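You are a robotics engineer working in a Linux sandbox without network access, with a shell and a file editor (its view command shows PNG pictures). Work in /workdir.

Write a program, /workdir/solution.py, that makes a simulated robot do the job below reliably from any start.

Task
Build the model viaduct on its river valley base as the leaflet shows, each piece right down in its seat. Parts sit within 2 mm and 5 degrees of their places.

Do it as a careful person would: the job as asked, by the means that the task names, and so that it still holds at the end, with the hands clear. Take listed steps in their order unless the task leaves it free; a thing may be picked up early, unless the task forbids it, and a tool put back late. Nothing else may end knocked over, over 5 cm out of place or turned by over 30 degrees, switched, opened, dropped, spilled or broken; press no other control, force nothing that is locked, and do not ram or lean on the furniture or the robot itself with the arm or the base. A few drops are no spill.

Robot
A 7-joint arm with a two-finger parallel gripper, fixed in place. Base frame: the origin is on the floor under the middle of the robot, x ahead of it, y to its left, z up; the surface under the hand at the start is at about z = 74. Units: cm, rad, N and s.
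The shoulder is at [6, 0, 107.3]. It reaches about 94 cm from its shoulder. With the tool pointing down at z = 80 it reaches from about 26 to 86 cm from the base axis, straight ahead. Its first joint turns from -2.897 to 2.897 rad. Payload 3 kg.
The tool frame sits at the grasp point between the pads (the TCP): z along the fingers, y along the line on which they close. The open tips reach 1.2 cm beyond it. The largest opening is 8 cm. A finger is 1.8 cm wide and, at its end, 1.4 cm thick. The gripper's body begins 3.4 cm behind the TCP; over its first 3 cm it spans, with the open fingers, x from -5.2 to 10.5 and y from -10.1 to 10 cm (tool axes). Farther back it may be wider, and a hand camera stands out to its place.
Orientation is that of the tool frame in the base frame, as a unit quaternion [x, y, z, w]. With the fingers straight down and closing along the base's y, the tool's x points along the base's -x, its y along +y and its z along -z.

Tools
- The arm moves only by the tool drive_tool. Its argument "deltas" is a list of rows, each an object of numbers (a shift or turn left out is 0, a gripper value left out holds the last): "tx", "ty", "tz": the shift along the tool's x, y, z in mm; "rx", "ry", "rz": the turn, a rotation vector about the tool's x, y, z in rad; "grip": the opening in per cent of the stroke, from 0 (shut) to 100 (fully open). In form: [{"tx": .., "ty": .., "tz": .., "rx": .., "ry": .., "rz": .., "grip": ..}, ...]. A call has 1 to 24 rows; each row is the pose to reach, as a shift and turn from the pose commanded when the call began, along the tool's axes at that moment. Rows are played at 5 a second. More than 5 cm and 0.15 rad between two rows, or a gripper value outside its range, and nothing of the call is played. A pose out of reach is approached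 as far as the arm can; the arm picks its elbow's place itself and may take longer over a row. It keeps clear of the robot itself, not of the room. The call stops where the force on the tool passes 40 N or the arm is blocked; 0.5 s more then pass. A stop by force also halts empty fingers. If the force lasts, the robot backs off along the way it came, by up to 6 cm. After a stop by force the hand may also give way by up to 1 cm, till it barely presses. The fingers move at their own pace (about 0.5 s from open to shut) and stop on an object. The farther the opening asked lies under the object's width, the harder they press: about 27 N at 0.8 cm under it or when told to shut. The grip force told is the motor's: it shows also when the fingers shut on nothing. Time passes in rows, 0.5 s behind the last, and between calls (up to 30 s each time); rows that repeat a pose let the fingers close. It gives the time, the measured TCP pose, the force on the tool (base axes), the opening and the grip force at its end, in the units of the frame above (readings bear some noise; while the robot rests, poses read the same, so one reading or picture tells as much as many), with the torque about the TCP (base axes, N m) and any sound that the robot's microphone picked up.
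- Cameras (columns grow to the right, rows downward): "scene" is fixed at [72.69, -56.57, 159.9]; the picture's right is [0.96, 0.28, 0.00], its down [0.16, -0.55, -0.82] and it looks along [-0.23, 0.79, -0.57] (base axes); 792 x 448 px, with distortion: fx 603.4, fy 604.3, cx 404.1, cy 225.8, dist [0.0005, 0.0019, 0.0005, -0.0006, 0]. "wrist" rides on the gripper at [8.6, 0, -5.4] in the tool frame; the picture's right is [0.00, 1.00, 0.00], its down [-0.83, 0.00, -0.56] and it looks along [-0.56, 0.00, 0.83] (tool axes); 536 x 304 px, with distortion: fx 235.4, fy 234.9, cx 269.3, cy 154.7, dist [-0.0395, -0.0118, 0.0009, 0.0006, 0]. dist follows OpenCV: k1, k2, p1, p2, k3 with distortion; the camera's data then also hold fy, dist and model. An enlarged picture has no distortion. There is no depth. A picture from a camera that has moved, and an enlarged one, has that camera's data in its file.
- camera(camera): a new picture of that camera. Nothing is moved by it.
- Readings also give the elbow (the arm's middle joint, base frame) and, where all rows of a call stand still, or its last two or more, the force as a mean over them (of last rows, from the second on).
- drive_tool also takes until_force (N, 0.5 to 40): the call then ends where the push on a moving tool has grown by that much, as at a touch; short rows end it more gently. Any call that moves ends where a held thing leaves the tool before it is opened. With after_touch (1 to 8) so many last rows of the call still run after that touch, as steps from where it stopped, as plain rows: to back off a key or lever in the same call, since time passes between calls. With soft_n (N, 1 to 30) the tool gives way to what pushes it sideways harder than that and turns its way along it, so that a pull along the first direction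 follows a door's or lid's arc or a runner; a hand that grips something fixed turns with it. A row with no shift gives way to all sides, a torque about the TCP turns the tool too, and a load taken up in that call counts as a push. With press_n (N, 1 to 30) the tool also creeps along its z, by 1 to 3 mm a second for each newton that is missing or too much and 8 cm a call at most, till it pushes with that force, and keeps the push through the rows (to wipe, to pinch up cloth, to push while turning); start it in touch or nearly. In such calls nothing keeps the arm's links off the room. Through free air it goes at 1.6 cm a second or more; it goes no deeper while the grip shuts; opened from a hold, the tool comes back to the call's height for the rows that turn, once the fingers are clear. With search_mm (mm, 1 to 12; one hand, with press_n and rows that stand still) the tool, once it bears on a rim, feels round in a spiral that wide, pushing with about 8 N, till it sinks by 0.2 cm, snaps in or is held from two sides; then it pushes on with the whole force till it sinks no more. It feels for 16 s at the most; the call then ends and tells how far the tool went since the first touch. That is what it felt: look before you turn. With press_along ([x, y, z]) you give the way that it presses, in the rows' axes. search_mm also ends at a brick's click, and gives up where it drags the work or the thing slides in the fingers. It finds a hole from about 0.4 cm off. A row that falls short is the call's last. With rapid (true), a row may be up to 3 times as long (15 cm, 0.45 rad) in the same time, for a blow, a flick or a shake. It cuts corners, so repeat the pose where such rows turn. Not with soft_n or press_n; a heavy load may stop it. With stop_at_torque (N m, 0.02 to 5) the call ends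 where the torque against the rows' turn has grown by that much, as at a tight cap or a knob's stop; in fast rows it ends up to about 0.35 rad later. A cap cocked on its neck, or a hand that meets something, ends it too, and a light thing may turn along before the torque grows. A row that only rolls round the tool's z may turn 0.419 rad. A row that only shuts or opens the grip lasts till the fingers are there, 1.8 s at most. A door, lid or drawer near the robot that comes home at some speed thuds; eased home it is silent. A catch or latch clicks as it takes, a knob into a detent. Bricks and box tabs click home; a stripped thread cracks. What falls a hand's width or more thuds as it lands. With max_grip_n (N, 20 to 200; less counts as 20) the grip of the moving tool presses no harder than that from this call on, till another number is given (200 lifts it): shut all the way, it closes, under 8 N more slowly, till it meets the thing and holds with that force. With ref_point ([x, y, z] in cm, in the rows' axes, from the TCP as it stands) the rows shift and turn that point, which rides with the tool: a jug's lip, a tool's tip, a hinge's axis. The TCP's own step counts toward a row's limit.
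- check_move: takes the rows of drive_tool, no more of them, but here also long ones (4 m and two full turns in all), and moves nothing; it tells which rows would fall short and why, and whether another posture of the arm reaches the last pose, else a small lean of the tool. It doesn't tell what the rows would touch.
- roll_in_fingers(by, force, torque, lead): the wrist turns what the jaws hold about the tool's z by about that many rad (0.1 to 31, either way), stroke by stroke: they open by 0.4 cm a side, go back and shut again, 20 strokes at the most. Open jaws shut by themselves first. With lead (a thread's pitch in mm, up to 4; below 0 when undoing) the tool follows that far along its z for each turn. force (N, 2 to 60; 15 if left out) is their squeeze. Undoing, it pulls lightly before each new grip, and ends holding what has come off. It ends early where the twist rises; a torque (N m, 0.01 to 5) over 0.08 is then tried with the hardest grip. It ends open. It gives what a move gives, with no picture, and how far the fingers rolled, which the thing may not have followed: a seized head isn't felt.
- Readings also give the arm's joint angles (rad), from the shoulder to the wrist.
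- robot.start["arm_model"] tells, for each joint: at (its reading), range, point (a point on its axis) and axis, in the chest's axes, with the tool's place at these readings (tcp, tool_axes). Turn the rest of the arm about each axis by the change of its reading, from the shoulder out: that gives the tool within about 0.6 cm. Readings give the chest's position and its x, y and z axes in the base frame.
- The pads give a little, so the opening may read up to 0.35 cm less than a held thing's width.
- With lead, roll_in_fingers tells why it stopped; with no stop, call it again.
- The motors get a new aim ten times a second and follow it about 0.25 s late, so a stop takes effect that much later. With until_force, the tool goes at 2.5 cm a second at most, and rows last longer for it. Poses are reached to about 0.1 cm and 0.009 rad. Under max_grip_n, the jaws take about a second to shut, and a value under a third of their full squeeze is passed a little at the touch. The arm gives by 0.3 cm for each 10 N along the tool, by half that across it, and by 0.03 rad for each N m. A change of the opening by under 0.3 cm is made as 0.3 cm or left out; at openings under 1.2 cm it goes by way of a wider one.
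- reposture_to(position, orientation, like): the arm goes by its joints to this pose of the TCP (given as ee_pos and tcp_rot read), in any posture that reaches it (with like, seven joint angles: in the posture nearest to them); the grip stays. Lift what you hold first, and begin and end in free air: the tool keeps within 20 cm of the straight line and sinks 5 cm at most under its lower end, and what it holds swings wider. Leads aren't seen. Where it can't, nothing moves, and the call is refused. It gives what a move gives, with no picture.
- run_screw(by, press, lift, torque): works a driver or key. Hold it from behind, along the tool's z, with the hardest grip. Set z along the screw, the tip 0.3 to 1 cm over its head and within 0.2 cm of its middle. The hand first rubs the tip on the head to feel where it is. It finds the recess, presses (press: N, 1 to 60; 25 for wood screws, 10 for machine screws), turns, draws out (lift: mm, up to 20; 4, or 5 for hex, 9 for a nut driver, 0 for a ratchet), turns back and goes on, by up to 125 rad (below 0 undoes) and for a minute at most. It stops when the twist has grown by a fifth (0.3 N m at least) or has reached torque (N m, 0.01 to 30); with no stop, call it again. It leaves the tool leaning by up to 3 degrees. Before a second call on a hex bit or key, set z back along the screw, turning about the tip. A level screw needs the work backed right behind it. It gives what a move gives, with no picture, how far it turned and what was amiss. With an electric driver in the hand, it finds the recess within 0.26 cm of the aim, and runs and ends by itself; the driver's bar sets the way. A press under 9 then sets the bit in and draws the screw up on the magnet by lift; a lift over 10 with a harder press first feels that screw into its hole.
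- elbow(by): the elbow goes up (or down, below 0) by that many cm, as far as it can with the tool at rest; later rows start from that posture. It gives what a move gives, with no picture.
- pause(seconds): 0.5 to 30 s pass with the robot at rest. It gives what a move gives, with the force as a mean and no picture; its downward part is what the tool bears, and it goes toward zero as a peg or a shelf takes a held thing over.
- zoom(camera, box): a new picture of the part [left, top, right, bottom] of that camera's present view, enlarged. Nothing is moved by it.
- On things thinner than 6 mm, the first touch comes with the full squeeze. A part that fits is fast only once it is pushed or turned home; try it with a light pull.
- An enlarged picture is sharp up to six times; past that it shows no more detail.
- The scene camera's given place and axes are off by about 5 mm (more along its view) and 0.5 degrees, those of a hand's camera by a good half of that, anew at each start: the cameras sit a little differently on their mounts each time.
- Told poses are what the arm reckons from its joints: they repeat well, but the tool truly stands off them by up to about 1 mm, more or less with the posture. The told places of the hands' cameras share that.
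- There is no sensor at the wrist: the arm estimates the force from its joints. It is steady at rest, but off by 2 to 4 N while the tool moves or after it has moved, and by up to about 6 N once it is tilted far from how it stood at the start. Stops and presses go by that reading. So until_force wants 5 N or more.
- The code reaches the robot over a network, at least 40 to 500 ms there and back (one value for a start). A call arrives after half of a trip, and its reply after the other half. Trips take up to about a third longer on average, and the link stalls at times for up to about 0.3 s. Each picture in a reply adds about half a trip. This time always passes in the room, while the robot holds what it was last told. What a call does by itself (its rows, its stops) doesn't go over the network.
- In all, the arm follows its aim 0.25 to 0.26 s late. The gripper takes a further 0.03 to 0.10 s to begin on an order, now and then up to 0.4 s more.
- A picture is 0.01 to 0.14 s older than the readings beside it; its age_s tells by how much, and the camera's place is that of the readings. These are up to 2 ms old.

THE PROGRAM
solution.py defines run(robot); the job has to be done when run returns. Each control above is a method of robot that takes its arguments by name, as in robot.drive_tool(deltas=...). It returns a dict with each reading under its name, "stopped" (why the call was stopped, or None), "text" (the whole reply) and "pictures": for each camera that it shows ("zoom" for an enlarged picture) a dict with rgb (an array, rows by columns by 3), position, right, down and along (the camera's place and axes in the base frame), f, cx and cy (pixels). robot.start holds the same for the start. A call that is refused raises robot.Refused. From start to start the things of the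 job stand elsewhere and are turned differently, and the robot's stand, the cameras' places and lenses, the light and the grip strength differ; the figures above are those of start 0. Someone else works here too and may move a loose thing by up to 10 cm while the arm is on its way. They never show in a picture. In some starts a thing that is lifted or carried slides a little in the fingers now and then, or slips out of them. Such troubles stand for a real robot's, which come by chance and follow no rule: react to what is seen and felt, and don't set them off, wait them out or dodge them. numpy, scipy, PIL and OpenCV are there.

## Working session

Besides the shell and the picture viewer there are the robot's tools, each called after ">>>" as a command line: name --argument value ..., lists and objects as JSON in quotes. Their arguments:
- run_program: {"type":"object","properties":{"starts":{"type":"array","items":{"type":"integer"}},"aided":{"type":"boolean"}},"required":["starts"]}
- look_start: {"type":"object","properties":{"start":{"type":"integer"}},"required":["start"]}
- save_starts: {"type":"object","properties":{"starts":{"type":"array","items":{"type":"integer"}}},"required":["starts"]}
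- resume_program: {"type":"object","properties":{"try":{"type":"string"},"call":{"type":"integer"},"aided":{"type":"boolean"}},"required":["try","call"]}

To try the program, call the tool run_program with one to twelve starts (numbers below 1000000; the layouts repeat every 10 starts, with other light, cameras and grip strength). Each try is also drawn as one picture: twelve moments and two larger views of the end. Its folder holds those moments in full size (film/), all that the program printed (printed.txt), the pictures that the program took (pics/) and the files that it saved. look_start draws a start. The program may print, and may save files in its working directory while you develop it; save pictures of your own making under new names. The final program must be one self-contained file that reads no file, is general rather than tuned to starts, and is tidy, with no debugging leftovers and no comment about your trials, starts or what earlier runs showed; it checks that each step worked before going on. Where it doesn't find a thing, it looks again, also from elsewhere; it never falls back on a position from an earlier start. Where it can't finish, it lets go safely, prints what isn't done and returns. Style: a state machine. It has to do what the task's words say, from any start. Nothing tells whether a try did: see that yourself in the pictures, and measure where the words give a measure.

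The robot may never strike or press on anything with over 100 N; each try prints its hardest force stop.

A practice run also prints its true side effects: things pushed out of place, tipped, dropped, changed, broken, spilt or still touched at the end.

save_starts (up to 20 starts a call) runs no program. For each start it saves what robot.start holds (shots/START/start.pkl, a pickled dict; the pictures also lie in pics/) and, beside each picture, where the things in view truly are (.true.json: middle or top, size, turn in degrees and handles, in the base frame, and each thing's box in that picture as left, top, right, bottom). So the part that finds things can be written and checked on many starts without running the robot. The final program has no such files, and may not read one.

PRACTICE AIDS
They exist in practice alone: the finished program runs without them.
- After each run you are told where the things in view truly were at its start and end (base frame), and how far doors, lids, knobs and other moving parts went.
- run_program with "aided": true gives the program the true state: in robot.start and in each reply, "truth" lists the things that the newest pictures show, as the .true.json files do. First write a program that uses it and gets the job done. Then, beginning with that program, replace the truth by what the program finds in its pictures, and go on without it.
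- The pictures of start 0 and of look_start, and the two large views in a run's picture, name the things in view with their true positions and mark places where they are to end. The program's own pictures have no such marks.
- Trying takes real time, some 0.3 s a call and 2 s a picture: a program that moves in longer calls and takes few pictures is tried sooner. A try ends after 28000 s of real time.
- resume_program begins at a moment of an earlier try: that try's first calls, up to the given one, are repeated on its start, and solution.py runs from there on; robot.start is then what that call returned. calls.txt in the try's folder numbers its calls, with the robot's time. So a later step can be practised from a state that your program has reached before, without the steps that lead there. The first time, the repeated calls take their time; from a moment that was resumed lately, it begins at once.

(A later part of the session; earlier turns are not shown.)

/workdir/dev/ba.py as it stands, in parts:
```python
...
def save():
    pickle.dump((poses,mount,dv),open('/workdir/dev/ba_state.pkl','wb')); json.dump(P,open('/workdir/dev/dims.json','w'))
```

```bash
cd /workdir; cat dev/devhook.py; cat dev/sight.py
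```

```text
"""dev-only logging: log.txt, overlays in dbg/, pickled views, state snapshots for resume"""
import os, time, json, pickle, types, traceback, io, zlib
import numpy as np, cv2
import tools
class Stop(Exception): pass
def f(a,n=2): return '['+' '.join('%.*f'%(n,x) for x in np.ravel(a))+']'
def wrap(G):
    L=types.SimpleNamespace(**G); G['print']=lambda *a:None if str(a[0]).startswith('After') else print(*a)
    def run(robot):
        cfg=json.load(open('/workdir/dev/cfg.json'))
        os.makedirs('dbg',exist_ok=True); os.makedirs('snap',exist_ok=True)
        fh=open('log.txt','w'); t0=time.time(); S=types.SimpleNamespace(calls=0,n=0,clock=0,state='',depth=0,notes=[])
        def log(*a): print(*a,file=fh,flush=True)
        statics={}
        for k in [v for v in G.values() if isinstance(v,L.Kind)]+list(L.TRAYS):
            statics['k'+k.name]=k; statics['s'+k.name]=k.shape
            for i,g in enumerate(k.grips): statics['g%s%d'%(k.name,i)]=g
        statics['top']=L.TOP; statics['finger']=L.FINGER; statics['palm']=L.PALM
        for k,v in G.items():
            if isinstance(v,type) and v.__module__==L.Kind.__module__: statics['c'+k]=v
        class Proxy:
            Refused=robot.Refused; start=robot.start
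            def __getattr__(s,name):
                fn=getattr(robot,name)
                def call(**kw):
                    S.calls+=1; r=fn(**kw); S.clock=r.get('clock',S.clock)
                    if name!='zoom' and 'ee_pos' in r:
                        opt={k:v for k,v in kw.items() if k!='deltas'}
                        T=L.pose(r['ee_pos'],L.Rotation.from_quat(r['tcp_rot']).as_matrix())
                        log('   #%d %s n=%d %s -> %s yaw%.1f lean%.1f F%s gap%.2f/%.0f'%(S.calls,name[:5],len(kw.get('deltas',())),opt or '',f(r['ee_pos']),np.degrees(L.yaw_of(T)),np.degrees(np.arccos(min(1,-T[2,2]))),f(r['contact_force'],1),r['finger_gap'],r['gripper_force']),'J'+f(r['joint angles'],1) if cfg.get('joints') else '',('STOP '+str(r['stopped'])) if r['stopped'] else '', ('SOUND '+str(r['sound'])) if r.get('sound') else '')
                        if r['stopped'] or cfg.get('text'): log('      TEXT',r['text'][:260].replace('\n',' | '))
                    return r
                return call
        proxy=Proxy(); statics['robot']=proxy
        names={id(v):k[1:] for k,v in statics.items() if k[0]=='s'}
        ids={id(v):k for k,v in statics.items()}
        class P(pickle.Pickler):
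            def persistent_id(s,o): return ids.get(id(o))
        class U(pickle.Unpickler):
            def persistent_load(s,k): return statics[k]
        def dump(o,path):
            b=io.BytesIO(); P(b).dump(o); open(path,'wb').write(zlib.compress(b.getvalue(),1))
        def slim(v): return dict(rgb=v.rgb.astype(np.uint8),f=v.f,centre=v.centre,pose=v.pose,screens=[('finger' if b.shape is L.FINGER else 'palm' if b.shape is L.PALM else 'link',b.pose) for b in v.screens])
        loc0,search0,cal0=G['locate'],G['search'],G['calibrate']
        def locate(views,group,scene,frame,sigma,*a,**k):
            if S.depth: return loc0(views,group,scene,frame,sigma,*a,**k)
            before=group[0].pose.copy(); t=time.time()
            rec=dict(views=[slim(v) for v in views],scene=[(names[id(b.shape)],b.pose.copy(),b in group) for b in list(scene)+[g for g in group if g not in scene]],frame=frame,sigma=sigma) if cfg.get('record') else None
            q=loc0(views,group,scene,frame,sigma,*a,**k); S.n+=1
            tw=L.pose_twist(L.inverse(frame)@group[0].pose@L.inverse(before)@frame)
            name=names[id(group[0].shape)]+('' if hasattr(group[0],'kind') else '(cam)')
            log('   L%03d %s q=%.2f d=%s r=%s (%.1fs)'%(S.n,name,q,f(tw[:3]),f(np.degrees(tw[3:]),1),time.time()-t))
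            if rec: rec['q']=q; open('dbg/%03d.pkl'%S.n,'wb').write(zlib.compress(pickle.dumps(rec),1))
            if cfg.get('overlay') or q<0.6:
                sc=[b for b in scene if b not in group]+list(group)
                tools.grid([tools.overlay(L,v,sc,1,group,'L%d %s %s %.2f'%(S.n,S.state,name,q)) for v in views],min(2,len(views)),'dbg/%03d.jpg'%S.n)
            return q
        def search(views,kind,scene,spots,*a,**k):
            S.depth+=1; t=time.time()
            try: r=search0(views,kind,scene,spots,*a,**k)
            finally: S.depth-=1
            if 'tilt' in k:
                S.n+=1; log('   S%03d'%S.n)
                open('dbg/%03d_search.pkl'%S.n,'wb').write(zlib.compress(pickle.dumps(dict(views=[slim(v) for v in views],scene=[(b.kind.name,b.pose.copy(),b in r) for b in list(scene)+r],ground=S.ground,kind=kind.name)),1))
                tools.grid([tools.overlay(L,v,list(scene)+r,1,r,'S%d %s'%(S.n,kind.name)) for v in views],2,'dbg/%03d_search.jpg'%S.n)
            log('   search %s spots=%d views=%d (%.1fs):'%(kind.name,0,len(views),time.time()-t),' '.join(f(p.pose[:3,3])+'%.1f'%np.degrees(L.yaw_of(p.pose))+('' if p.pose[2,2]>.99 else 'TILT%.0f'%np.degrees(np.arccos(np.clip(p.pose[2,2],-1,1)))) for p in r))
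            return r
        def calibrate(views,bodies,known):
            t=time.time(); S.n+=1
            if cfg.get('record'): open('dbg/%03d_cal.pkl'%S.n,'wb').write(zlib.compress(pickle.dumps(dict(views=[slim(v) for v in views],scene=[(b.kind.name,b.pose.copy(),True) for b in bodies],known=known)),1))
            c=cal0(views,bodies,known); rise=0; tw=L.pose_twist(known@c)
            log('   calibrate %s %s rise %.3f (%.1fs)'%(f(tw[:3],3),f(tw[3:],4),rise,time.time()-t))
            if cfg.get('overlay'): tools.grid([tools.overlay(L,v,bodies,1) for v in views],3,'dbg/%03d_cal.jpg'%S.n)
            return c
        G.update(locate=locate,search=search,calibrate=calibrate)
        pf0=L.Bench.places_to_fall
        def pf(self,kind,middle,radius):
            S.ground=(middle,radius); return pf0(self,kind,middle,radius)
        L.Bench.places_to_fall=pf
        B=L.Builder; sb0=B.setback; fo0=L.Arm.follow
        def follow(self,poses,*a,**k):
            r=fo0(self,poses,*a,**k); log('      miss',f(self.tool[:3,3]-poses[-1][:3,3]),f(L.turn_vector(self.tool[:3,:3]@poses[-1][:3,:3].T)*1000,0)) if len(poses) else 0; return r
        L.Arm.follow=follow
        def setback(self,reason,*a,**k):
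            log('!! SETBACK',reason); S.notes.append('%d:%s'%(len(self.bench.built),reason)); return sb0(self,reason,*a,**k)
        B.setback=setback
        try:
            if cfg.get('resume'):
                b=B.__new__(B); d,name=U(io.BytesIO(zlib.decompress(open(cfg['resume'],'rb').read()))).load(); b.__dict__.update(d)
                [b.__dict__.setdefault(k,v) for k,v in dict(last_seen={},surveyed=True,door_known=False,fresh_starts=L.Counter()).items()]; b.bench.__dict__.setdefault('pulled',False); b.bench.__dict__.setdefault('no_room',[]); b.job and b.job.__dict__.setdefault('tow',[]); [p.__dict__.setdefault(k,v) for p in b.bench.things for k,v in dict(stopovers=0,tries=0,failed_grips=L.Counter()).items()]; b.job and [b.job.__dict__.setdefault(k,v) for k,v in dict(tries=0,gripped=b.job.held,origin=b.job.part.pose).items()]
                state=getattr(b,cfg.get('resume_state') or name); S.calls=int(os.path.basename(cfg['resume']).split('_')[0])
            else:
                b=B(proxy); state=b.first_state() if hasattr(b,'first_state') else b.find_base
                for fr in b.cameras.frames.values(): fr.rgb=None
            while state:
                S.state=state.__name__; j=b.job
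                log('%s  [built %d, clock %.0f, real %.0f, call %d]'%(S.state.upper(),len(b.bench.built),S.clock,time.time()-t0,S.calls),
                    '%s step %s at %s lean %.0f open %s'%(j.part.kind.name,j.step,f(j.part.pose[:3,3]),np.degrees(np.arccos(-j.grip.tool[2,2])),f([j.taking,j.leaving],1)) if j and S.state=='approach' else '')
                if S.state in cfg.get('snap',['select','align']): dump((b.__dict__,S.state),'snap/%04d_%s.pkl'%(S.calls,S.state))
                if S.state=='select' and len(b.bench.built)>=cfg.get('stop_built',99): break
                if len(S.notes)>cfg.get('max_setbacks',99): break
                if cfg.get('stop_stuck') and S.notes and 'can be taken' in S.notes[-1]: break
                if S.state=='select' and any(p.lie or p.up[2]<.9997 for p in b.bench.loose): log('   LOOSE',' '.join('%s%s lie%d up%.0f'%(p.kind.name[:7],f(p.middle,1),p.lie,np.degrees(np.arccos(min(1,p.up[2])))) for p in b.bench.loose if p.lie or p.up[2]<.9997))
                if 'hook' in cfg:
                    import importlib; state=importlib.import_module(cfg['hook']).before(L,b,state,S,log,cfg) or state
                state=b.advance(state) if hasattr(b,'advance') else state()
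            print('built %d calls %d clock %.0f real %.0f'%(len(b.bench.built),S.calls,S.clock,time.time()-t0),'; '.join(S.notes)[:600])
        except Exception:
            log(traceback.format_exc()); print(traceback.format_exc()[-900:])
        finally:
            G.update(locate=loc0,search=search0,calibrate=cal0); B.setback=sb0; L.Arm.follow=fo0; L.Bench.places_to_fall=pf0; fh.close()
    return run


# ---------------------------------------------------------------- edge matching

# How much the features vary within one surface, and how far a real edge's step may be from the expected.
GRAIN, SHADING = np.float32([0.09, 0.028, 0.02]), np.float32([0.27, 0.075, 0.048])
SEEN = 0.52


class Edges:
    """The visible, contrasting edges of some bodies in one view, cut into short pieces."""

    def __init__(self, rendering, bodies, piece=14.0):
        view = self.view = rendering.view
        ends = view.crop(np.vstack([apply(body.pose, body.shape.points)[body.shape.edges[:, :2]] for body in bodies]))
        faces = np.vstack([body.shape.edges[:, 2:] + rendering.first[body] for body in bodies])
        owner = np.repeat(np.arange(len(bodies)), [len(body.shape.edges) for body in bodies])
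        local = view.local(ends)
        span = np.diff(view.pixels(local), axis=1)[:, 0]
        length = np.linalg.norm(span, axis=1)
        counts = np.where((local[..., 2].min(axis=1) > 1) & (length > 7), np.ceil(length / piece), 0).astype(int)
        edge = np.repeat(np.arange(len(counts)), counts)
        rank = np.arange(len(edge)) - np.repeat(np.cumsum(counts) - counts, counts)
        trim = (1.5 / length[edge])[:, None]
        along = trim + (1 - 2 * trim) * (rank[:, None] + np.linspace(0.07, 0.93, 7)) / counts[edge, None]
        along /= along + (1 - along) * local[edge, 1:, 2] / local[edge, :1, 2]
        points = ends[edge, :1] + along[..., None] * (ends[edge, 1:] - ends[edge, :1])
        local = view.local(points)
        pixels = view.pixels(local)
        normal = span[edge, ::-1] * (-1, 1) / length[edge, None]

        near, far = (np.array([rendering.at(pixels + side * gap * normal[:, None]) for side in (-1, 1)])
                     for gap in (1.4, 3.0))
        owned = ((near == faces[edge, :1]) | (near == faces[edge, 1:])).any(axis=0)
        hidden = (np.einsum("spkj,pkj->spk", rendering.planes[near], local) > 1 + 0.06 / local[..., 2]).any(axis=0)
        looks = rendering.features
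        step = (looks[near[1]] + looks[far[1]] - looks[near[0]] - looks[far[0]]) / 2
        expected = np.sort(step, axis=1)[:, 3]
        clean = np.linalg.norm(looks[near] - looks[far], axis=-1).max(axis=0) < 0.22
        alike = np.linalg.norm(step - expected[:, None], axis=-1) < 0.25
        good = owned & ~hidden & alike & view.inside(pixels, 5)
        keep = (good.sum(axis=1) >= 5) & (contrast(expected) > 3.5)

        self.share = good[keep] / good[keep].sum(axis=1, keepdims=True)
        self.samples, self.normal, self.expected = pixels[keep], normal[keep], expected[keep]
        self.owner = owner[edge[keep]]
        plain = (good & clean).sum(axis=1)[keep] >= 5
        self.trust = np.where(plain, 1.0, 0.25) * (contrast(self.expected) / 4 - 0.6).clip(0, 1)
        self.points = np.einsum("pk,pkj->pj", self.share, points[keep])
        middle = view.local(self.points)
        slope = np.column_stack([self.normal, -(self.normal * middle[:, :2]).sum(axis=1) / middle[:, 2]])
        self.gradient = (slope * view.f / middle[:, 2:]) @ view.pose[:3, :3].T

    def jacobian(self, frame):
        """Pixels across each piece for a small twist about `frame`, in that frame's axes."""
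        lever = np.cross(self.points - frame[:3, 3], self.gradient)
        return np.hstack([self.gradient @ frame[:3, :3], lever @ frame[:3, :3]])

    def read(self, reach):
        """For each piece and offset across it: the exact place of a colour step there, and its score."""
        if not len(self.points):
            return np.zeros((2, 0, 2 * reach + 1))
        offsets = np.arange(-reach - 4, reach + 5)
        grid = self.samples[:, :, None] + offsets[:, None] * self.normal[:, None, None]
        values = sample(self.view.rgb, grid.reshape(len(grid), -1, 2)).reshape(*grid.shape[:3], 3)
        looks = features(np.einsum("pk,pkoc->poc", self.share, values))
        score = step_score((looks[:, 6:-2] + looks[:, 7:-1] - looks[:, 1:-7] - looks[:, 2:-6]) / 2,
                           self.expected[:, None])
        light = np.einsum("pk,pkoc->poc", self.share, 255 * (values / 255) ** GAMMA)
        change = gaussian_filter1d(light, 0.8, axis=1, order=1)
        direction = light[:, 6:-2] - light[:, 2:-6]
        direction /= np.linalg.norm(direction, axis=2, keepdims=True) + 1e-6
        left, mid, right = ((change[:, k:k + 2 * reach + 1] * direction).sum(axis=2) for k in (3, 4, 5))
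        peak = (mid >= left) & (mid > right) & (mid > 0.2)
        fraction = np.where(peak, 0.5 * (left - right) / np.minimum(left - 2 * mid + right, -1e-6), 0)
        return np.array([offsets[4:-4] + fraction, peak * score * self.trust[:, None]])


def contrast(step):
    return np.linalg.norm(step / GRAIN, axis=-1)


def step_score(seen, expected):
    """The chance that a colour step is the expected edge, rather than texture or some other edge."""
    size, miss = np.minimum(seen ** 2 @ GRAIN ** -2, 60), (seen - expected) ** 2 @ SHADING ** -2
    ratio = (3 + size) / (3 + miss)
    return 1 - 1 / (1 + ratio * ratio * ratio / 45)


def nearest_steps(steps, predicted, width):
    shifts, scores = steps
    weights = scores / (1 + ((shifts - predicted[:, None]) / width) ** 2) ** 2
    best = np.arange(len(predicted)), weights.argmax(axis=1)
    return shifts[best], weights[best]


def solve(steps, jacobian, sigma, so_far, start, width):
    """Robust least squares: the change of the unknowns that lays the pieces on the steps."""
    change = start
    for tolerance in np.geomspace(width, 1.2, 5):
        shifts, weights = nearest_steps(steps, jacobian @ change, tolerance)
        weighted = jacobian.T * weights / tolerance ** 2
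        change = np.linalg.solve(weighted @ jacobian + np.diag(sigma ** -2), weighted @ shifts - so_far / sigma ** 2)
    return change


def sweep(steps, jacobian, sigma, spread):
    """Tries a grid over the three least known unknowns; gives the best and the grid's pitch in pixels."""
    axes = [axis for axis in np.argsort(-spread)[:3] if spread[axis] > 1.5]
    if not axes:
        return np.zeros(6), 1.5
    counts = np.ceil(spread[axes] / 1.5).clip(1, 10).astype(int)
    pitch = max(1.5, (spread[axes] / counts).max())
    grid = np.zeros((np.prod(2 * counts + 1), 6))
    ticks = [np.linspace(-2.5, 2.5, 2 * count + 1) * sigma[axis] for axis, count in zip(axes, counts)]
    grid[:, axes] = np.stack(np.meshgrid(*ticks), axis=-1).reshape(-1, len(axes))
    lag = np.arange(-int(1.5 * pitch), int(1.5 * pitch) + 1)
    scores = grey_dilation(steps[1], structure=-0.35 * (lag[None] / pitch) ** 2, mode="constant").clip(0)
    rows = np.arange(0, len(scores), len(scores) // 500 + 1)
    columns = (grid @ jacobian[rows].T + scores.shape[1] / 2).astype(int).clip(0, scores.shape[1] - 1)
    total = scores[rows, columns].sum(axis=1) - 0.3 * ((grid / sigma) ** 2).sum(axis=1)
    return grid[total.argmax()], pitch


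def locate(views, group, scene, frame, sigma):
    """Moves a group of bodies as one till its edges meet those in the views.

    `sigma` tells how far it may be off, as a twist about `frame`. The result, from 0 to 1, is the
    share of the expected edges that were found, lowered if those that fix one direction are missing."""
    sigma, total = np.maximum(sigma, 1e-4), np.zeros(6)
    scene = [body for body in scene if body not in group] + list(group)
    for stage in range(3):
        edges = [Edges(Rendering(view, scene), group) for view in views]
        jacobian = np.vstack([found.jacobian(frame) for found in edges])
        if len(jacobian) < 8:
            return 0.0
        spread = 2.5 * sigma * np.percentile(np.abs(jacobian), 97, axis=0)
        reach = int(np.clip(np.linalg.norm(spread) + 4, 6, 70)) if stage == 0 else (8, 4)[stage - 1]
        steps = np.concatenate([found.read(reach) for found in edges], axis=1)
        start, width = sweep(steps, jacobian, sigma, spread) if stage == 0 else (np.zeros(6), 3.0 / stage)
        change = solve(steps, jacobian, sigma, total, start, width)
        total += change
        motion = frame @ twist_pose(change) @ inverse(frame)
        frame = motion @ frame
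        for body in group:
            body.pose = motion @ body.pose
    weights = nearest_steps(steps, jacobian @ change, 1.6)[1]
    trust = np.concatenate([found.trust for found in edges])
    found, expected = (jacobian.T * share @ jacobian + np.diag(2 / sigma ** 2) for share in (weights, trust))
    return float(min(weights.sum() / trust.sum(), eigh(found, expected, eigvals_only=True)[0] + 0.25))


def refit(views, group, scene, frame, priors, least=0.45):
    """Locates bodies near their known poses. On failure they stay as they were.

    `priors` are the ways in which they may be off, the likeliest first. A later one has to fit clearly
    better, and the last, which allows the most, better still."""
    before = best = [body.pose for body in group]
    record = 0.0
    for rank, sigma in enumerate(priors):
        quality = locate(views, group, scene, frame, sigma)
        if 0.25 < quality and (rank or quality < 0.7):
            moved = group[0].pose @ inverse(before[0]) @ frame
            quality = locate(views, group, scene, moved, np.min(priors, axis=0) / 2)
        if quality > (max(SEEN, record + (0.08 if rank < len(priors) - 1 else 0.16)) if rank else least):
            record, best = quality, [body.pose for body in group]
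        for body, place in zip(group, before):
            body.pose = place
        if record > 0.6:
            break
    for body, place in zip(group, best):
        body.pose = place
    return best is not before


def showing(views, body, scene):
    """How many pieces of a body's edges the views should show."""
    scene = [other for other in scene if other is not body] + [body]
    return sum(Edges(Rendering(view, scene), [body]).trust.sum() for view in views)


def turn_to_fit(views, part, scene, margin=0.0):
    """Turns a thing end for end if the views show more of it that way round. True if it was turned."""
    fits = []
    for place in (part.pose, part.pose @ HALF_TURN):
        part.pose = place
        for spread in (0.3, 0.15):
            quality = locate(views, [part], scene, pose(part.middle), spread * np.array([1, 1, 0.2, 0.01, 0.01, 0.1]))
        fits.append(((quality - 0.3) * showing(views, part, scene), part.pose))
    turned = fits[1][0] > fits[0][0] * (1 + margin)
    part.pose = fits[int(turned)][1]
    return turned


def brightness(view, points):
    return features(sample(view.rgb, view.project(points)[None]))[0, :, 0]


def calibrate(views, bodies, known):
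    """Fits bodies that lie at known heights and the hand camera's seat on its mount, all together.

    `known` is the mount's correction so far. Gives the further correction."""
    first = 3 * len(bodies)
    mount, arm = [0.3, 0.3, 0.5] + [0.005] * 3, [0.03] * 3 + [0.0008] * 3
    sigma = np.array([0.5, 0.5, 0.03] * len(bodies) + mount + arm * len(views))
    total = np.zeros(len(sigma))
    total[first:first + 6] = pose_twist(known)
    correction = np.eye(4)
    for reach, width in ((12, 6.0), (7, 3.0), (4, 2.0)):
        blocks, steps = [], []
        for index, view in enumerate(views):
            edges = Edges(Rendering(view, bodies), bodies)
            rows = np.zeros((len(edges.points), len(sigma)))
            for number, body in enumerate(bodies):
                own = edges.owner == number
                rows[own, 3 * number:3 * number + 3] = edges.jacobian(pose(body.middle))[own][:, [0, 1, 5]]
            for column in (first, first + 6 + 6 * index):
                rows[:, column:column + 6] = -edges.jacobian(view.pose)
            blocks.append(rows)
            steps.append(edges.read(reach))
        change = solve(np.concatenate(steps, axis=1), np.vstack(blocks), sigma, total, np.zeros(len(sigma)), width)
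        total += change
        for body, (x, y, yaw) in zip(bodies, change[:first].reshape(-1, 3)):
            body.pose = pose(body.middle) @ flat_pose(x, y, 0, yaw) @ pose(-body.middle) @ body.pose
        shared, *own = change[first:].reshape(-1, 6)
        correction = correction @ twist_pose(shared)
        for view, twist in zip(views, own):
            view.pose = view.pose @ twist_pose(shared + twist)
    return correction


# ---------------------------------------------------------------- searching

SECTORS = 16


@lru_cache(maxsize=None)
def template(kind, rest, backdrop, sector):
    """Pairs of points on either side of a lying thing's edges, seen from one sector, and the steps between them."""
    body = Body(kind.shape, kind.rests[rest])
    azimuth, elevation = (sector % SECTORS) * 2 * np.pi / SECTORS, (sector // SECTORS + 0.5) * np.pi / 12
    along = -np.array([np.cos(azimuth) * np.cos(elevation), np.sin(azimuth) * np.cos(elevation), np.sin(elevation)])
    right = unit(np.cross(along, UP))
    distance, scale = 30 + 2 * kind.shape.radius, 4 / kind.grain
    size = int(2.6 * kind.shape.radius * scale) + 20
    camera = pose(body.middle - distance * along, np.column_stack([right, np.cross(along, right), along]))
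    view = View(np.zeros((size, size, 3)), distance * scale, (size / 2, size / 2), camera)
    rendering = Rendering(view, [body], backdrop)
    image = cv2.GaussianBlur(rendering.features[rendering.labels].astype(np.float32), (0, 0), 1.4)
    slopes = np.stack([cv2.Sobel(image, cv2.CV_32F, 1, 0), cv2.Sobel(image, cv2.CV_32F, 0, 1)], axis=-2)
    strength = np.linalg.norm(slopes, axis=(2, 3)) * (rendering.labels > 0)
    pixels = []
    while not pixels or (len(pixels) < 48 and strength.max() > 0.5):
        pixels.append(np.unravel_index(strength.argmax(), strength.shape)[::-1])
        cv2.circle(strength, tuple(map(int, pixels[-1])), max(4, size // 22), 0, -1)
    pixels = np.array(pixels)
    normal = np.linalg.svd(slopes[pixels[:, 1], pixels[:, 0]])[0][..., 0]
    inner, outer = (sample(image, (pixels + side * 4 * normal)[None])[0] for side in (-1, 1))
    rays = view.rays(pixels.astype(float))
    depth = 1 / np.einsum("ij,ij->i", rays, rendering.planes[rendering.at(pixels)]).clip(1e-3)
    points = apply(camera, rays * depth.clip(30, 30 + 4 * kind.shape.radius)[:, None])
    across = normal @ camera[:3, :2].T * kind.grain
    clear = contrast(outer - inner) > 4
    sides = (np.insert(points + side * across, 3, 1, axis=1)[clear].T.astype(np.float32) for side in SIDES)
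    return *sides, (outer - inner)[clear]


def scan(views, images, kind, rest, backdrop, frames):
    """Rates frames in which a thing may lie by how much of its outline the views' blurred features show there."""
    total, weight = np.zeros((2, len(frames)))
    for view, image in zip(views, images):
        spots = frames[:, :3, 3]
        shown = np.flatnonzero(view.inside(view.project(spots), -20) & (view.local(spots)[:, 2] > 5))
        placed = (inverse(view.pose)[:3] @ frames[shown]).astype(np.float32)
        x, y, z = -np.einsum("nij,ni->jn", placed[..., :3], placed[..., 3])
        band = (np.arctan2(z - kind.rests[rest][2, 3], np.hypot(x, y)) / (np.pi / 12)).astype(int).clip(0, 5)
        sectors = band * SECTORS + np.round(np.arctan2(y, x) * SECTORS / 2 / np.pi).astype(int) % SECTORS
        for sector in np.unique(sectors):
            *sides, expected = template(kind, rest, backdrop, int(sector))
            if len(expected) < 6:
                continue
            members = sectors == sector
            inner, outer = (view.pixels((placed[members] @ side).transpose(0, 2, 1)) for side in sides)
            seen = view.inside(inner, 2)
            scores = step_score(sample(image, outer) - sample(image, inner), expected) * seen
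            total[shown[members]] += scores.mean(axis=1)
            weight[shown[members]] += seen.mean(axis=1)
    return total / np.maximum(weight + 0.3, 1.0)


def spots_in(frame, length, width, pitch):
    """A grid over a rectangle about a frame's origin."""
    x, y = (np.linspace(-size / 2, size / 2, int(size / pitch) + 1) for size in (length, width))
    return apply(frame, np.stack(np.meshgrid(x, y, 0.0), axis=-1).reshape(-1, 3))


def all_yaws(kind, rest=0):
    full = np.pi if kind.reversible and rest == 0 else 2 * np.pi
    return np.linspace(0, full, int(full / kind.turn_grain) + 1, endpoint=False)


def upright_at(backdrop, spots, yaws):
    """Yields (rest, backdrop, frames) for a thing that stands upright at some spots, a yaw at a time."""
    for yaw in yaws:
        frames = np.tile(flat_pose(0, 0, 0, yaw), (len(spots), 1, 1))
        frames[:, :3, 3] = spots
        yield 0, backdrop, frames


@lru_cache(maxsize=None)
def undersides(kind, rest):
    """Tilts of a lying thing, and for each the points with which it may touch what is under it."""
    skin = apply(kind.rests[rest], kind.skin)
    skin[:, :2] -= 0.35 * skin[:, :2] / np.abs(skin[:, :2]).max(axis=0)
    steepest = np.minimum(0.5, 3.5 / np.abs(skin[:, 1::-1]).max(axis=0))
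    tilts = [turn(np.r_[steepest * shares, 0]) for shares in product(np.linspace(-1, 1, 9), repeat=2)
             if np.hypot(*shares) < 1.1]
    lowest = []
    for tilt in tilts:
        points = skin @ tilt.T
        points = points[np.argsort(points[:, 2])]
        lowest.append(points[np.unique(np.round(points[:, :2] / 0.6), axis=0, return_index=True)[1]])
    return np.array(tilts), lowest


def fallen_at(kind, backdrop, spots, relief):
    """Yields (rest, backdrop, frames) for a thing that has come down on some spots, tilted to lie as low as it can.

    `relief` holds square maps of the heights round the spots, at the pitch of the thing's grain."""
    middle = len(relief) // 2
    for rest in range(len(kind.rests)):
        tilts, lowest = undersides(kind, rest)
        for _, _, frames in upright_at(backdrop, spots, all_yaws(kind, rest)):
            heights = []
            for points in lowest:
                x, y = (np.round(frames[0, :2, :3] @ points.T / kind.grain).astype(int) + middle).clip(0, 2 * middle)
                heights.append((relief[x, y] - points[:, 2:].astype(np.float32)).max(axis=0))
            frames[:, :3, :3] = (frames[0, :3, :3] @ tilts)[np.argmin(heights, axis=0)]
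            frames[:, 2, 3] = np.min(heights, axis=0)
            yield rest, backdrop, frames


def best_guesses(views, kind, places, count):
    """Yields (score, frame, part) for the likeliest of some places, leaving out those that resemble a better one."""
    images, rated, given = [], [], []
    for rest, backdrop, frames in places:
        for view in views[len(images):]:
            blur = 0.35 * kind.grain * view.f / np.median(np.linalg.norm(view.local(frames[:, :3, 3]), axis=1))
            images.append(cv2.GaussianBlur(features(view.rgb).astype(np.float32), (0, 0), max(blur, 0.5)))
        scores = scan(views, images, kind, rest, backdrop, frames)
        for _ in range(3 * count + 4):
            best = scores.argmax()
            if scores[best] > 0.12:
                rated.append((scores[best] + 0.06 * (rest == 0), rest, frames[best].copy()))
            scores[np.linalg.norm(frames[:, :3, 3] - frames[best, :3, 3], axis=1) < 4 * kind.grain] = 0
    for score, rest, frame in sorted(rated, key=lambda entry: -entry[0]):
        if not any(rest == other and np.linalg.norm((frame - better)[:3, 3]) < 4 * kind.grain
                   and frame[:3, 0] @ better[:3, 0] > np.cos(4 * kind.turn_grain) for other, better in given):
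            given.append((rest, frame))
            yield score, frame, Part(kind, frame @ kind.rests[rest])


def search(views, kind, scene, places, count=1, tilt=0.0, least=0.45):
    """Finds up to `count` things of a kind that lie clear of the known ones, at some places or tilted a little more."""
    guesses = (guess for guess in best_guesses(views, kind, places, count)
               if not guess[2].overlaps(scene, 0.2 + 8 * tilt))
    slack = 0.6 * kind.grain
    sigma = np.array([max(slack, kind.shape.radius / 14), slack, 0.04 + 3 * tilt, tilt, tilt, 0.7 * kind.turn_grain])
    fitted = [(score + locate(views, [part], scene, frame, sigma), frame, part)
              for score, frame, part in islice(guesses, 3 * count + (18 if tilt else 6))]
    found = []
    for rating, frame, part in sorted(fitted, key=lambda entry: -entry[0]):
        if len(found) < count and rating > least and not part.overlaps(scene + found):
            if locate(views, [part], scene + found, frame, sigma / 2.5) > least:
                if not kind.reversible:
                    turn_to_fit(views, part, scene + found)
                found.append(part)
    return found
```

```bash
cd /workdir; sed -n 325,372p runs/048_start108/log.txt | cut -c1-330 | grep -v " miss "
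```

```text
   L085 pier q=0.59 d=[-0.00 0.00 -0.00] r=[0.0 0.0 0.0] (0.1s)
   L086 pier q=0.41 d=[0.00 -0.02 -0.00] r=[0.5 0.1 -0.1] (0.1s)
   L087 pier q=0.57 d=[0.00 -0.00 -0.00] r=[0.0 0.0 -0.0] (0.1s)
GRASP  [built 2, clock 309, real 677, call 133] 
   #134 drive n=3 {'until_force': 8} -> [48.94 23.66 78.49] yaw-133.6 lean0.1 F[-0.1 0.3 0.3] gap4.26/0 J[2.6 -0.8 -2.2 2.3 -1.1 0.7 0.4]  
   #135 drive n=2  -> [48.93 23.66 78.49] yaw-133.6 lean0.1 F[-0.3 0.3 0.0] gap2.46/42 J[2.6 -0.8 -2.2 2.3 -1.1 0.7 0.4]  
   L088 pier q=0.62 d=[-0.01 0.01 0.04] r=[-0.0 -0.1 -0.0] (0.1s)
   L089 pier q=0.77 d=[-0.00 0.00 0.00] r=[-0.0 -0.0 -0.0] (0.1s)
CARRY  [built 2, clock 312, real 682, call 136] 
   #137 drive n=3  -> [48.92 23.58 80.01] yaw-133.7 lean0.1 F[-0.4 0.9 -1.1] gap2.46/42 J[2.5 -0.7 -2.1 2.3 -1.1 0.7 0.4]  
   #138 drive n=14  -> [45.06 46.54 84.78] yaw-133.4 lean0.3 F[0.2 1.0 -1.0] gap2.46/42 J[2.9 -1.6 -1.6 1.9 -1.6 1.6 0.8]  
   #139 drive n=10  -> [45.17 46.47 88.39] yaw-133.4 lean0.1 F[0.6 0.0 -1.6] gap2.46/42 J[2.9 -1.5 -1.6 1.9 -1.5 1.5 0.8]  
!! SETBACK the way is blocked
CARRY  [built 2, clock 317, real 695, call 139] 
   #140 drive n=3  -> [45.14 46.47 89.93] yaw-133.4 lean0.1 F[-0.2 0.7 -2.2] gap2.46/42 J[2.9 -1.4 -1.6 1.9 -1.4 1.5 0.8]  
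   #141 drive n=8  -> [45.13 46.46 89.91] yaw-133.4 lean0.1 F[-0.4 0.5 -2.0] gap2.46/42 J[2.9 -1.4 -1.6 1.9 -1.4 1.5 0.8]  
   #142 drive n=10  -> [45.25 46.55 89.97] yaw-133.8 lean0.2 F[0.0 0.9 -1.6] gap2.46/43 J[2.9 -1.5 -1.6 1.9 -1.5 1.6 0.8]  
!! SETBACK the way is blocked
CARRY  [built 2, clock 321, real 702, call 142] 
   #143 drive n=3  -> [45.24 46.54 91.46] yaw-133.8 lean0.1 F[0.0 0.8 -1.2] gap2.46/42 J[2.9 -1.4 -1.6 1.9 -1.4 1.5 0.8]  
   #144 drive n=8  -> [45.29 46.64 91.42] yaw-133.8 lean0.2 F[0.2 0.9 -0.5] gap2.46/42 J[2.9 -1.4 -1.6 1.9 -1.4 1.5 0.8]  
   #145 drive n=10  -> [45.31 46.63 91.43] yaw-133.8 lean0.1 F[0.1 0.9 -0.4] gap2.46/42 J[2.9 -1.4 -1.6 1.9 -1.4 1.5 0.8]  
!! SETBACK the way is blocked
START_AFRESH  [built 2, clock 324, real 708, call 145] 
PUT_BACK  [built 2, clock 324, real 708, call 145] 
CARRY  [built 2, clock 324, real 709, call 145] 
   #146 drive n=3  -> [45.34 46.61 92.97] yaw-133.8 lean0.2 F[0.4 0.2 -1.2] gap2.46/41 J[2.9 -1.4 -1.5 1.9 -1.4 1.6 0.8]  
   #147 drive n=10  -> [48.77 23.71 81.53] yaw-133.8 lean0.1 F[0.2 0.8 -0.2] gap2.46/42 J[2.2 -1.4 -1.7 2.3 -1.6 1.3 0.6]  
SET_DOWN  [built 2, clock 329, real 718, call 147] 
   L090 pier q=0.81 d=[-0.00 -0.00 0.00] r=[-0.1 0.0 0.0] (0.0s)
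   #149 drive n=6 {'until_force': 8} -> [48.83 23.72 79.52] yaw-133.8 lean0.3 F[0.0 1.0 -1.1] gap2.46/42 J[2.2 -1.4 -1.8 2.3 -1.6 1.3 0.6]  
   #150 drive n=3 {'until_force': 8} -> [48.90 23.70 78.84] yaw-133.8 lean0.3 F[1.1 1.6 -0.2] gap2.46/42 J[2.2 -1.4 -1.8 2.3 -1.6 1.3 0.6]  
   #151 drive n=10 {'until_force': 6} -> [48.94 23.66 78.52] yaw-133.8 lean0.3 F[0.2 1.7 0.5] gap2.46/42 J[2.2 -1.4 -1.8 2.3 -1.6 1.3 0.6] STOP stopped in row 6: the force on the tool changed by as much as was asked; the commanded pose now lies on the row's line, as far along as the tool got 
```

```bash
cd /workdir; for s in 101 102 103 105 107 109 110; do echo == $s; grep -n -E "SETBACK|DROPPED|LOOSE" runs/048_start$s/log.txt | cut -c1-160 | awk 'NR<=14' ; done; ls runs/048_start101 runs/048_start101/film; cat dev/snap.py
```

```text
== 101
96:DROPPED pier footing row 4 of 16 [53.8 29.2 84.9]
97:!! SETBACK the pier footing slipped out
327:DROPPED arch row 12 of 17 [ 34.9  68.6 100.9]
328:!! SETBACK the arch slipped out
487:DROPPED arch row 2 of 21 [22.  84.6 92.4]
488:!! SETBACK the arch slipped out
570:!! SETBACK no arch can be taken
== 102
95:DROPPED pier footing row 7 of 19 [53.3 31.1 85.6]
96:!! SETBACK the pier footing slipped out
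122:   LOOSE pier fo[49.2 27.6 76.1] lie1 up6
123:!! SETBACK no pier footing can be taken
== 103
95:!! SETBACK the pier footing slipped out
242:DROPPED abutment row 2 of 17 [74.4 31.4 97.3]
243:!! SETBACK the abutment slipped out
322:DROPPED abutment row 3 of 36 [ 66.8  39.9 100.3]
323:!! SETBACK the abutment slipped out
397:DROPPED arch row 5 of 17 [15.6 69.9 93.1]
398:!! SETBACK the arch slipped out
418:   LOOSE arch[11.8 69.7 77.6] lie0 up4
552:!! SETBACK the arch slipped out
572:   LOOSE arch[19.9 70.0 77.3] lie2 up0
614:   LOOSE arch[50.4 24.3 79.9] lie5 up0
665:!! SETBACK the arch slipped out
757:!! SETBACK no arch can be taken
== 105
58:DROPPED pier footing row 11 of 15 [42.7 60.6 82.5]
59:!! SETBACK the pier footing slipped out
78:   LOOSE pier fo[41.9 57.5 77.0] lie1 up0
117:   LOOSE pier fo[41.9 57.5 77.0] lie1 up0
118:!! SETBACK no pier footing can be taken
== 107
58:DROPPED pier footing row 8 of 15 [45.6 52.2 82.7]
59:!! SETBACK the pier footing slipped out
81:   LOOSE pier fo[42.6 45.4 75.9] lie1 up20
119:   LOOSE pier fo[42.6 45.4 75.9] lie1 up20
163:   LOOSE pier fo[51.7 24.4 76.2] lie1 up0
416:DROPPED abutment row 8 of 38 [ 63.1  42.9 106.6]
417:!! SETBACK the abutment slipped out
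436:   LOOSE abutmen[70.6 33.3 76.9] lie4 up0
437:!! SETBACK no abutment can be taken
== 109
95:!! SETBACK the pier footing slipped out
170:DROPPED pier row 2 of 18 [60.7 31.4 87.7]
171:!! SETBACK the pier slipped out
366:DROPPED abutment row 13 of 36 [ 55.1  50.1 106.9]
367:!! SETBACK the abutment slipped out
413:   LOOSE parapet[34.2 48.4 75.2] lie2 up21
435:   LOOSE parapet[34.2 48.4 75.2] lie2 up21
458:   LOOSE parapet[34.2 48.4 75.2] lie2 up21
459:!! SETBACK no abutment can be taken
== 110
288:DROPPED abutment row 19 of 25 [39.4 69.8 98.4]
289:!! SETBACK the abutment slipped out
308:   LOOSE abutmen[40.0 76.0 79.9] lie4 up0
309:!! SETBACK no abutment can be taken
runs/048_start101:
calls.txt
dbg
film
film.png
log.txt
pics
printed.txt
snap
solution.py

runs/048_start101/film:
00_0s.png
01_21s.png
02_78s.png
03_99s.png
04_139s.png
05_170s.png
06_216s.png
07_255s.png
08_303s.png
09_437s.png
10_581s.png
11_692s.png
"""load a snapshot offline"""
import sys,io,zlib,pickle,glob,types
sys.path.insert(0,'/workdir/dev')
import tools,numpy as np
L=tools.load(); sys.modules['lib']=L
def snap(run,call):
    G=L.__dict__; statics={}
    for k in [v for v in G.values() if isinstance(v,L.Kind)]+list(L.TRAYS):
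        statics['k'+k.name]=k; statics['s'+k.name]=k.shape
        for i,g in enumerate(k.grips): statics['g%s%d'%(k.name,i)]=g
    statics.update(top=L.TOP,finger=L.FINGER,palm=L.PALM,robot=None)
    for k,v in G.items():
        if isinstance(v,type) and v.__module__==L.Kind.__module__: statics['c'+k]=v
    class U(pickle.Unpickler):
        def persistent_load(s,k): return statics[k]
    path=glob.glob('/workdir/runs/%s/snap/%04d_*'%(run,call))[0]
    b=L.Builder.__new__(L.Builder); d,name=U(io.BytesIO(zlib.decompress(open(path,'rb').read()))).load(); b.__dict__.update(d)
    b.bench.__dict__.setdefault('pulled',False); b.bench.__dict__.setdefault('no_room',[])
    [p.__dict__.setdefault(k,v) for p in b.bench.things for k,v in dict(stopovers=0,tries=0,failed_grips=L.Counter()).items()]
    return b
f=tools.f
```

```bash
cd /workdir; python3 - <<'E'
from PIL import Image
import glob
ims=[]
for s in (101,102,103,105,107,109,110,111):
    f=sorted(glob.glob(f'runs/048_start{s}/film/*.png'))[-1]
    im=Image.open(f).convert('RGB'); print(s,f,im.size); ims.append(im)
w,h=ims[0].size
sc=780/w
W=Image.new('RGB',(780*2,int(h*sc)*4))
for i,im in enumerate(ims): W.paste(im.resize((780,int(h*sc))),((i%2)*780,(i//2)*int(h*sc)))
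W.save('/tmp/w.png')
E
```

```text
101 runs/048_start101/film/11_692s.png (640, 400)
102 runs/048_start102/film/11_114s.png (640, 400)
103 runs/048_start103/film/11_819s.png (640, 400)
105 runs/048_start105/film/11_140s.png (640, 400)
107 runs/048_start107/film/11_368s.png (640, 400)
109 runs/048_start109/film/11_456s.png (640, 400)
110 runs/048_start110/film/11_227s.png (640, 400)
111 runs/048_start111/film/11_1316s.png (640, 400)
```

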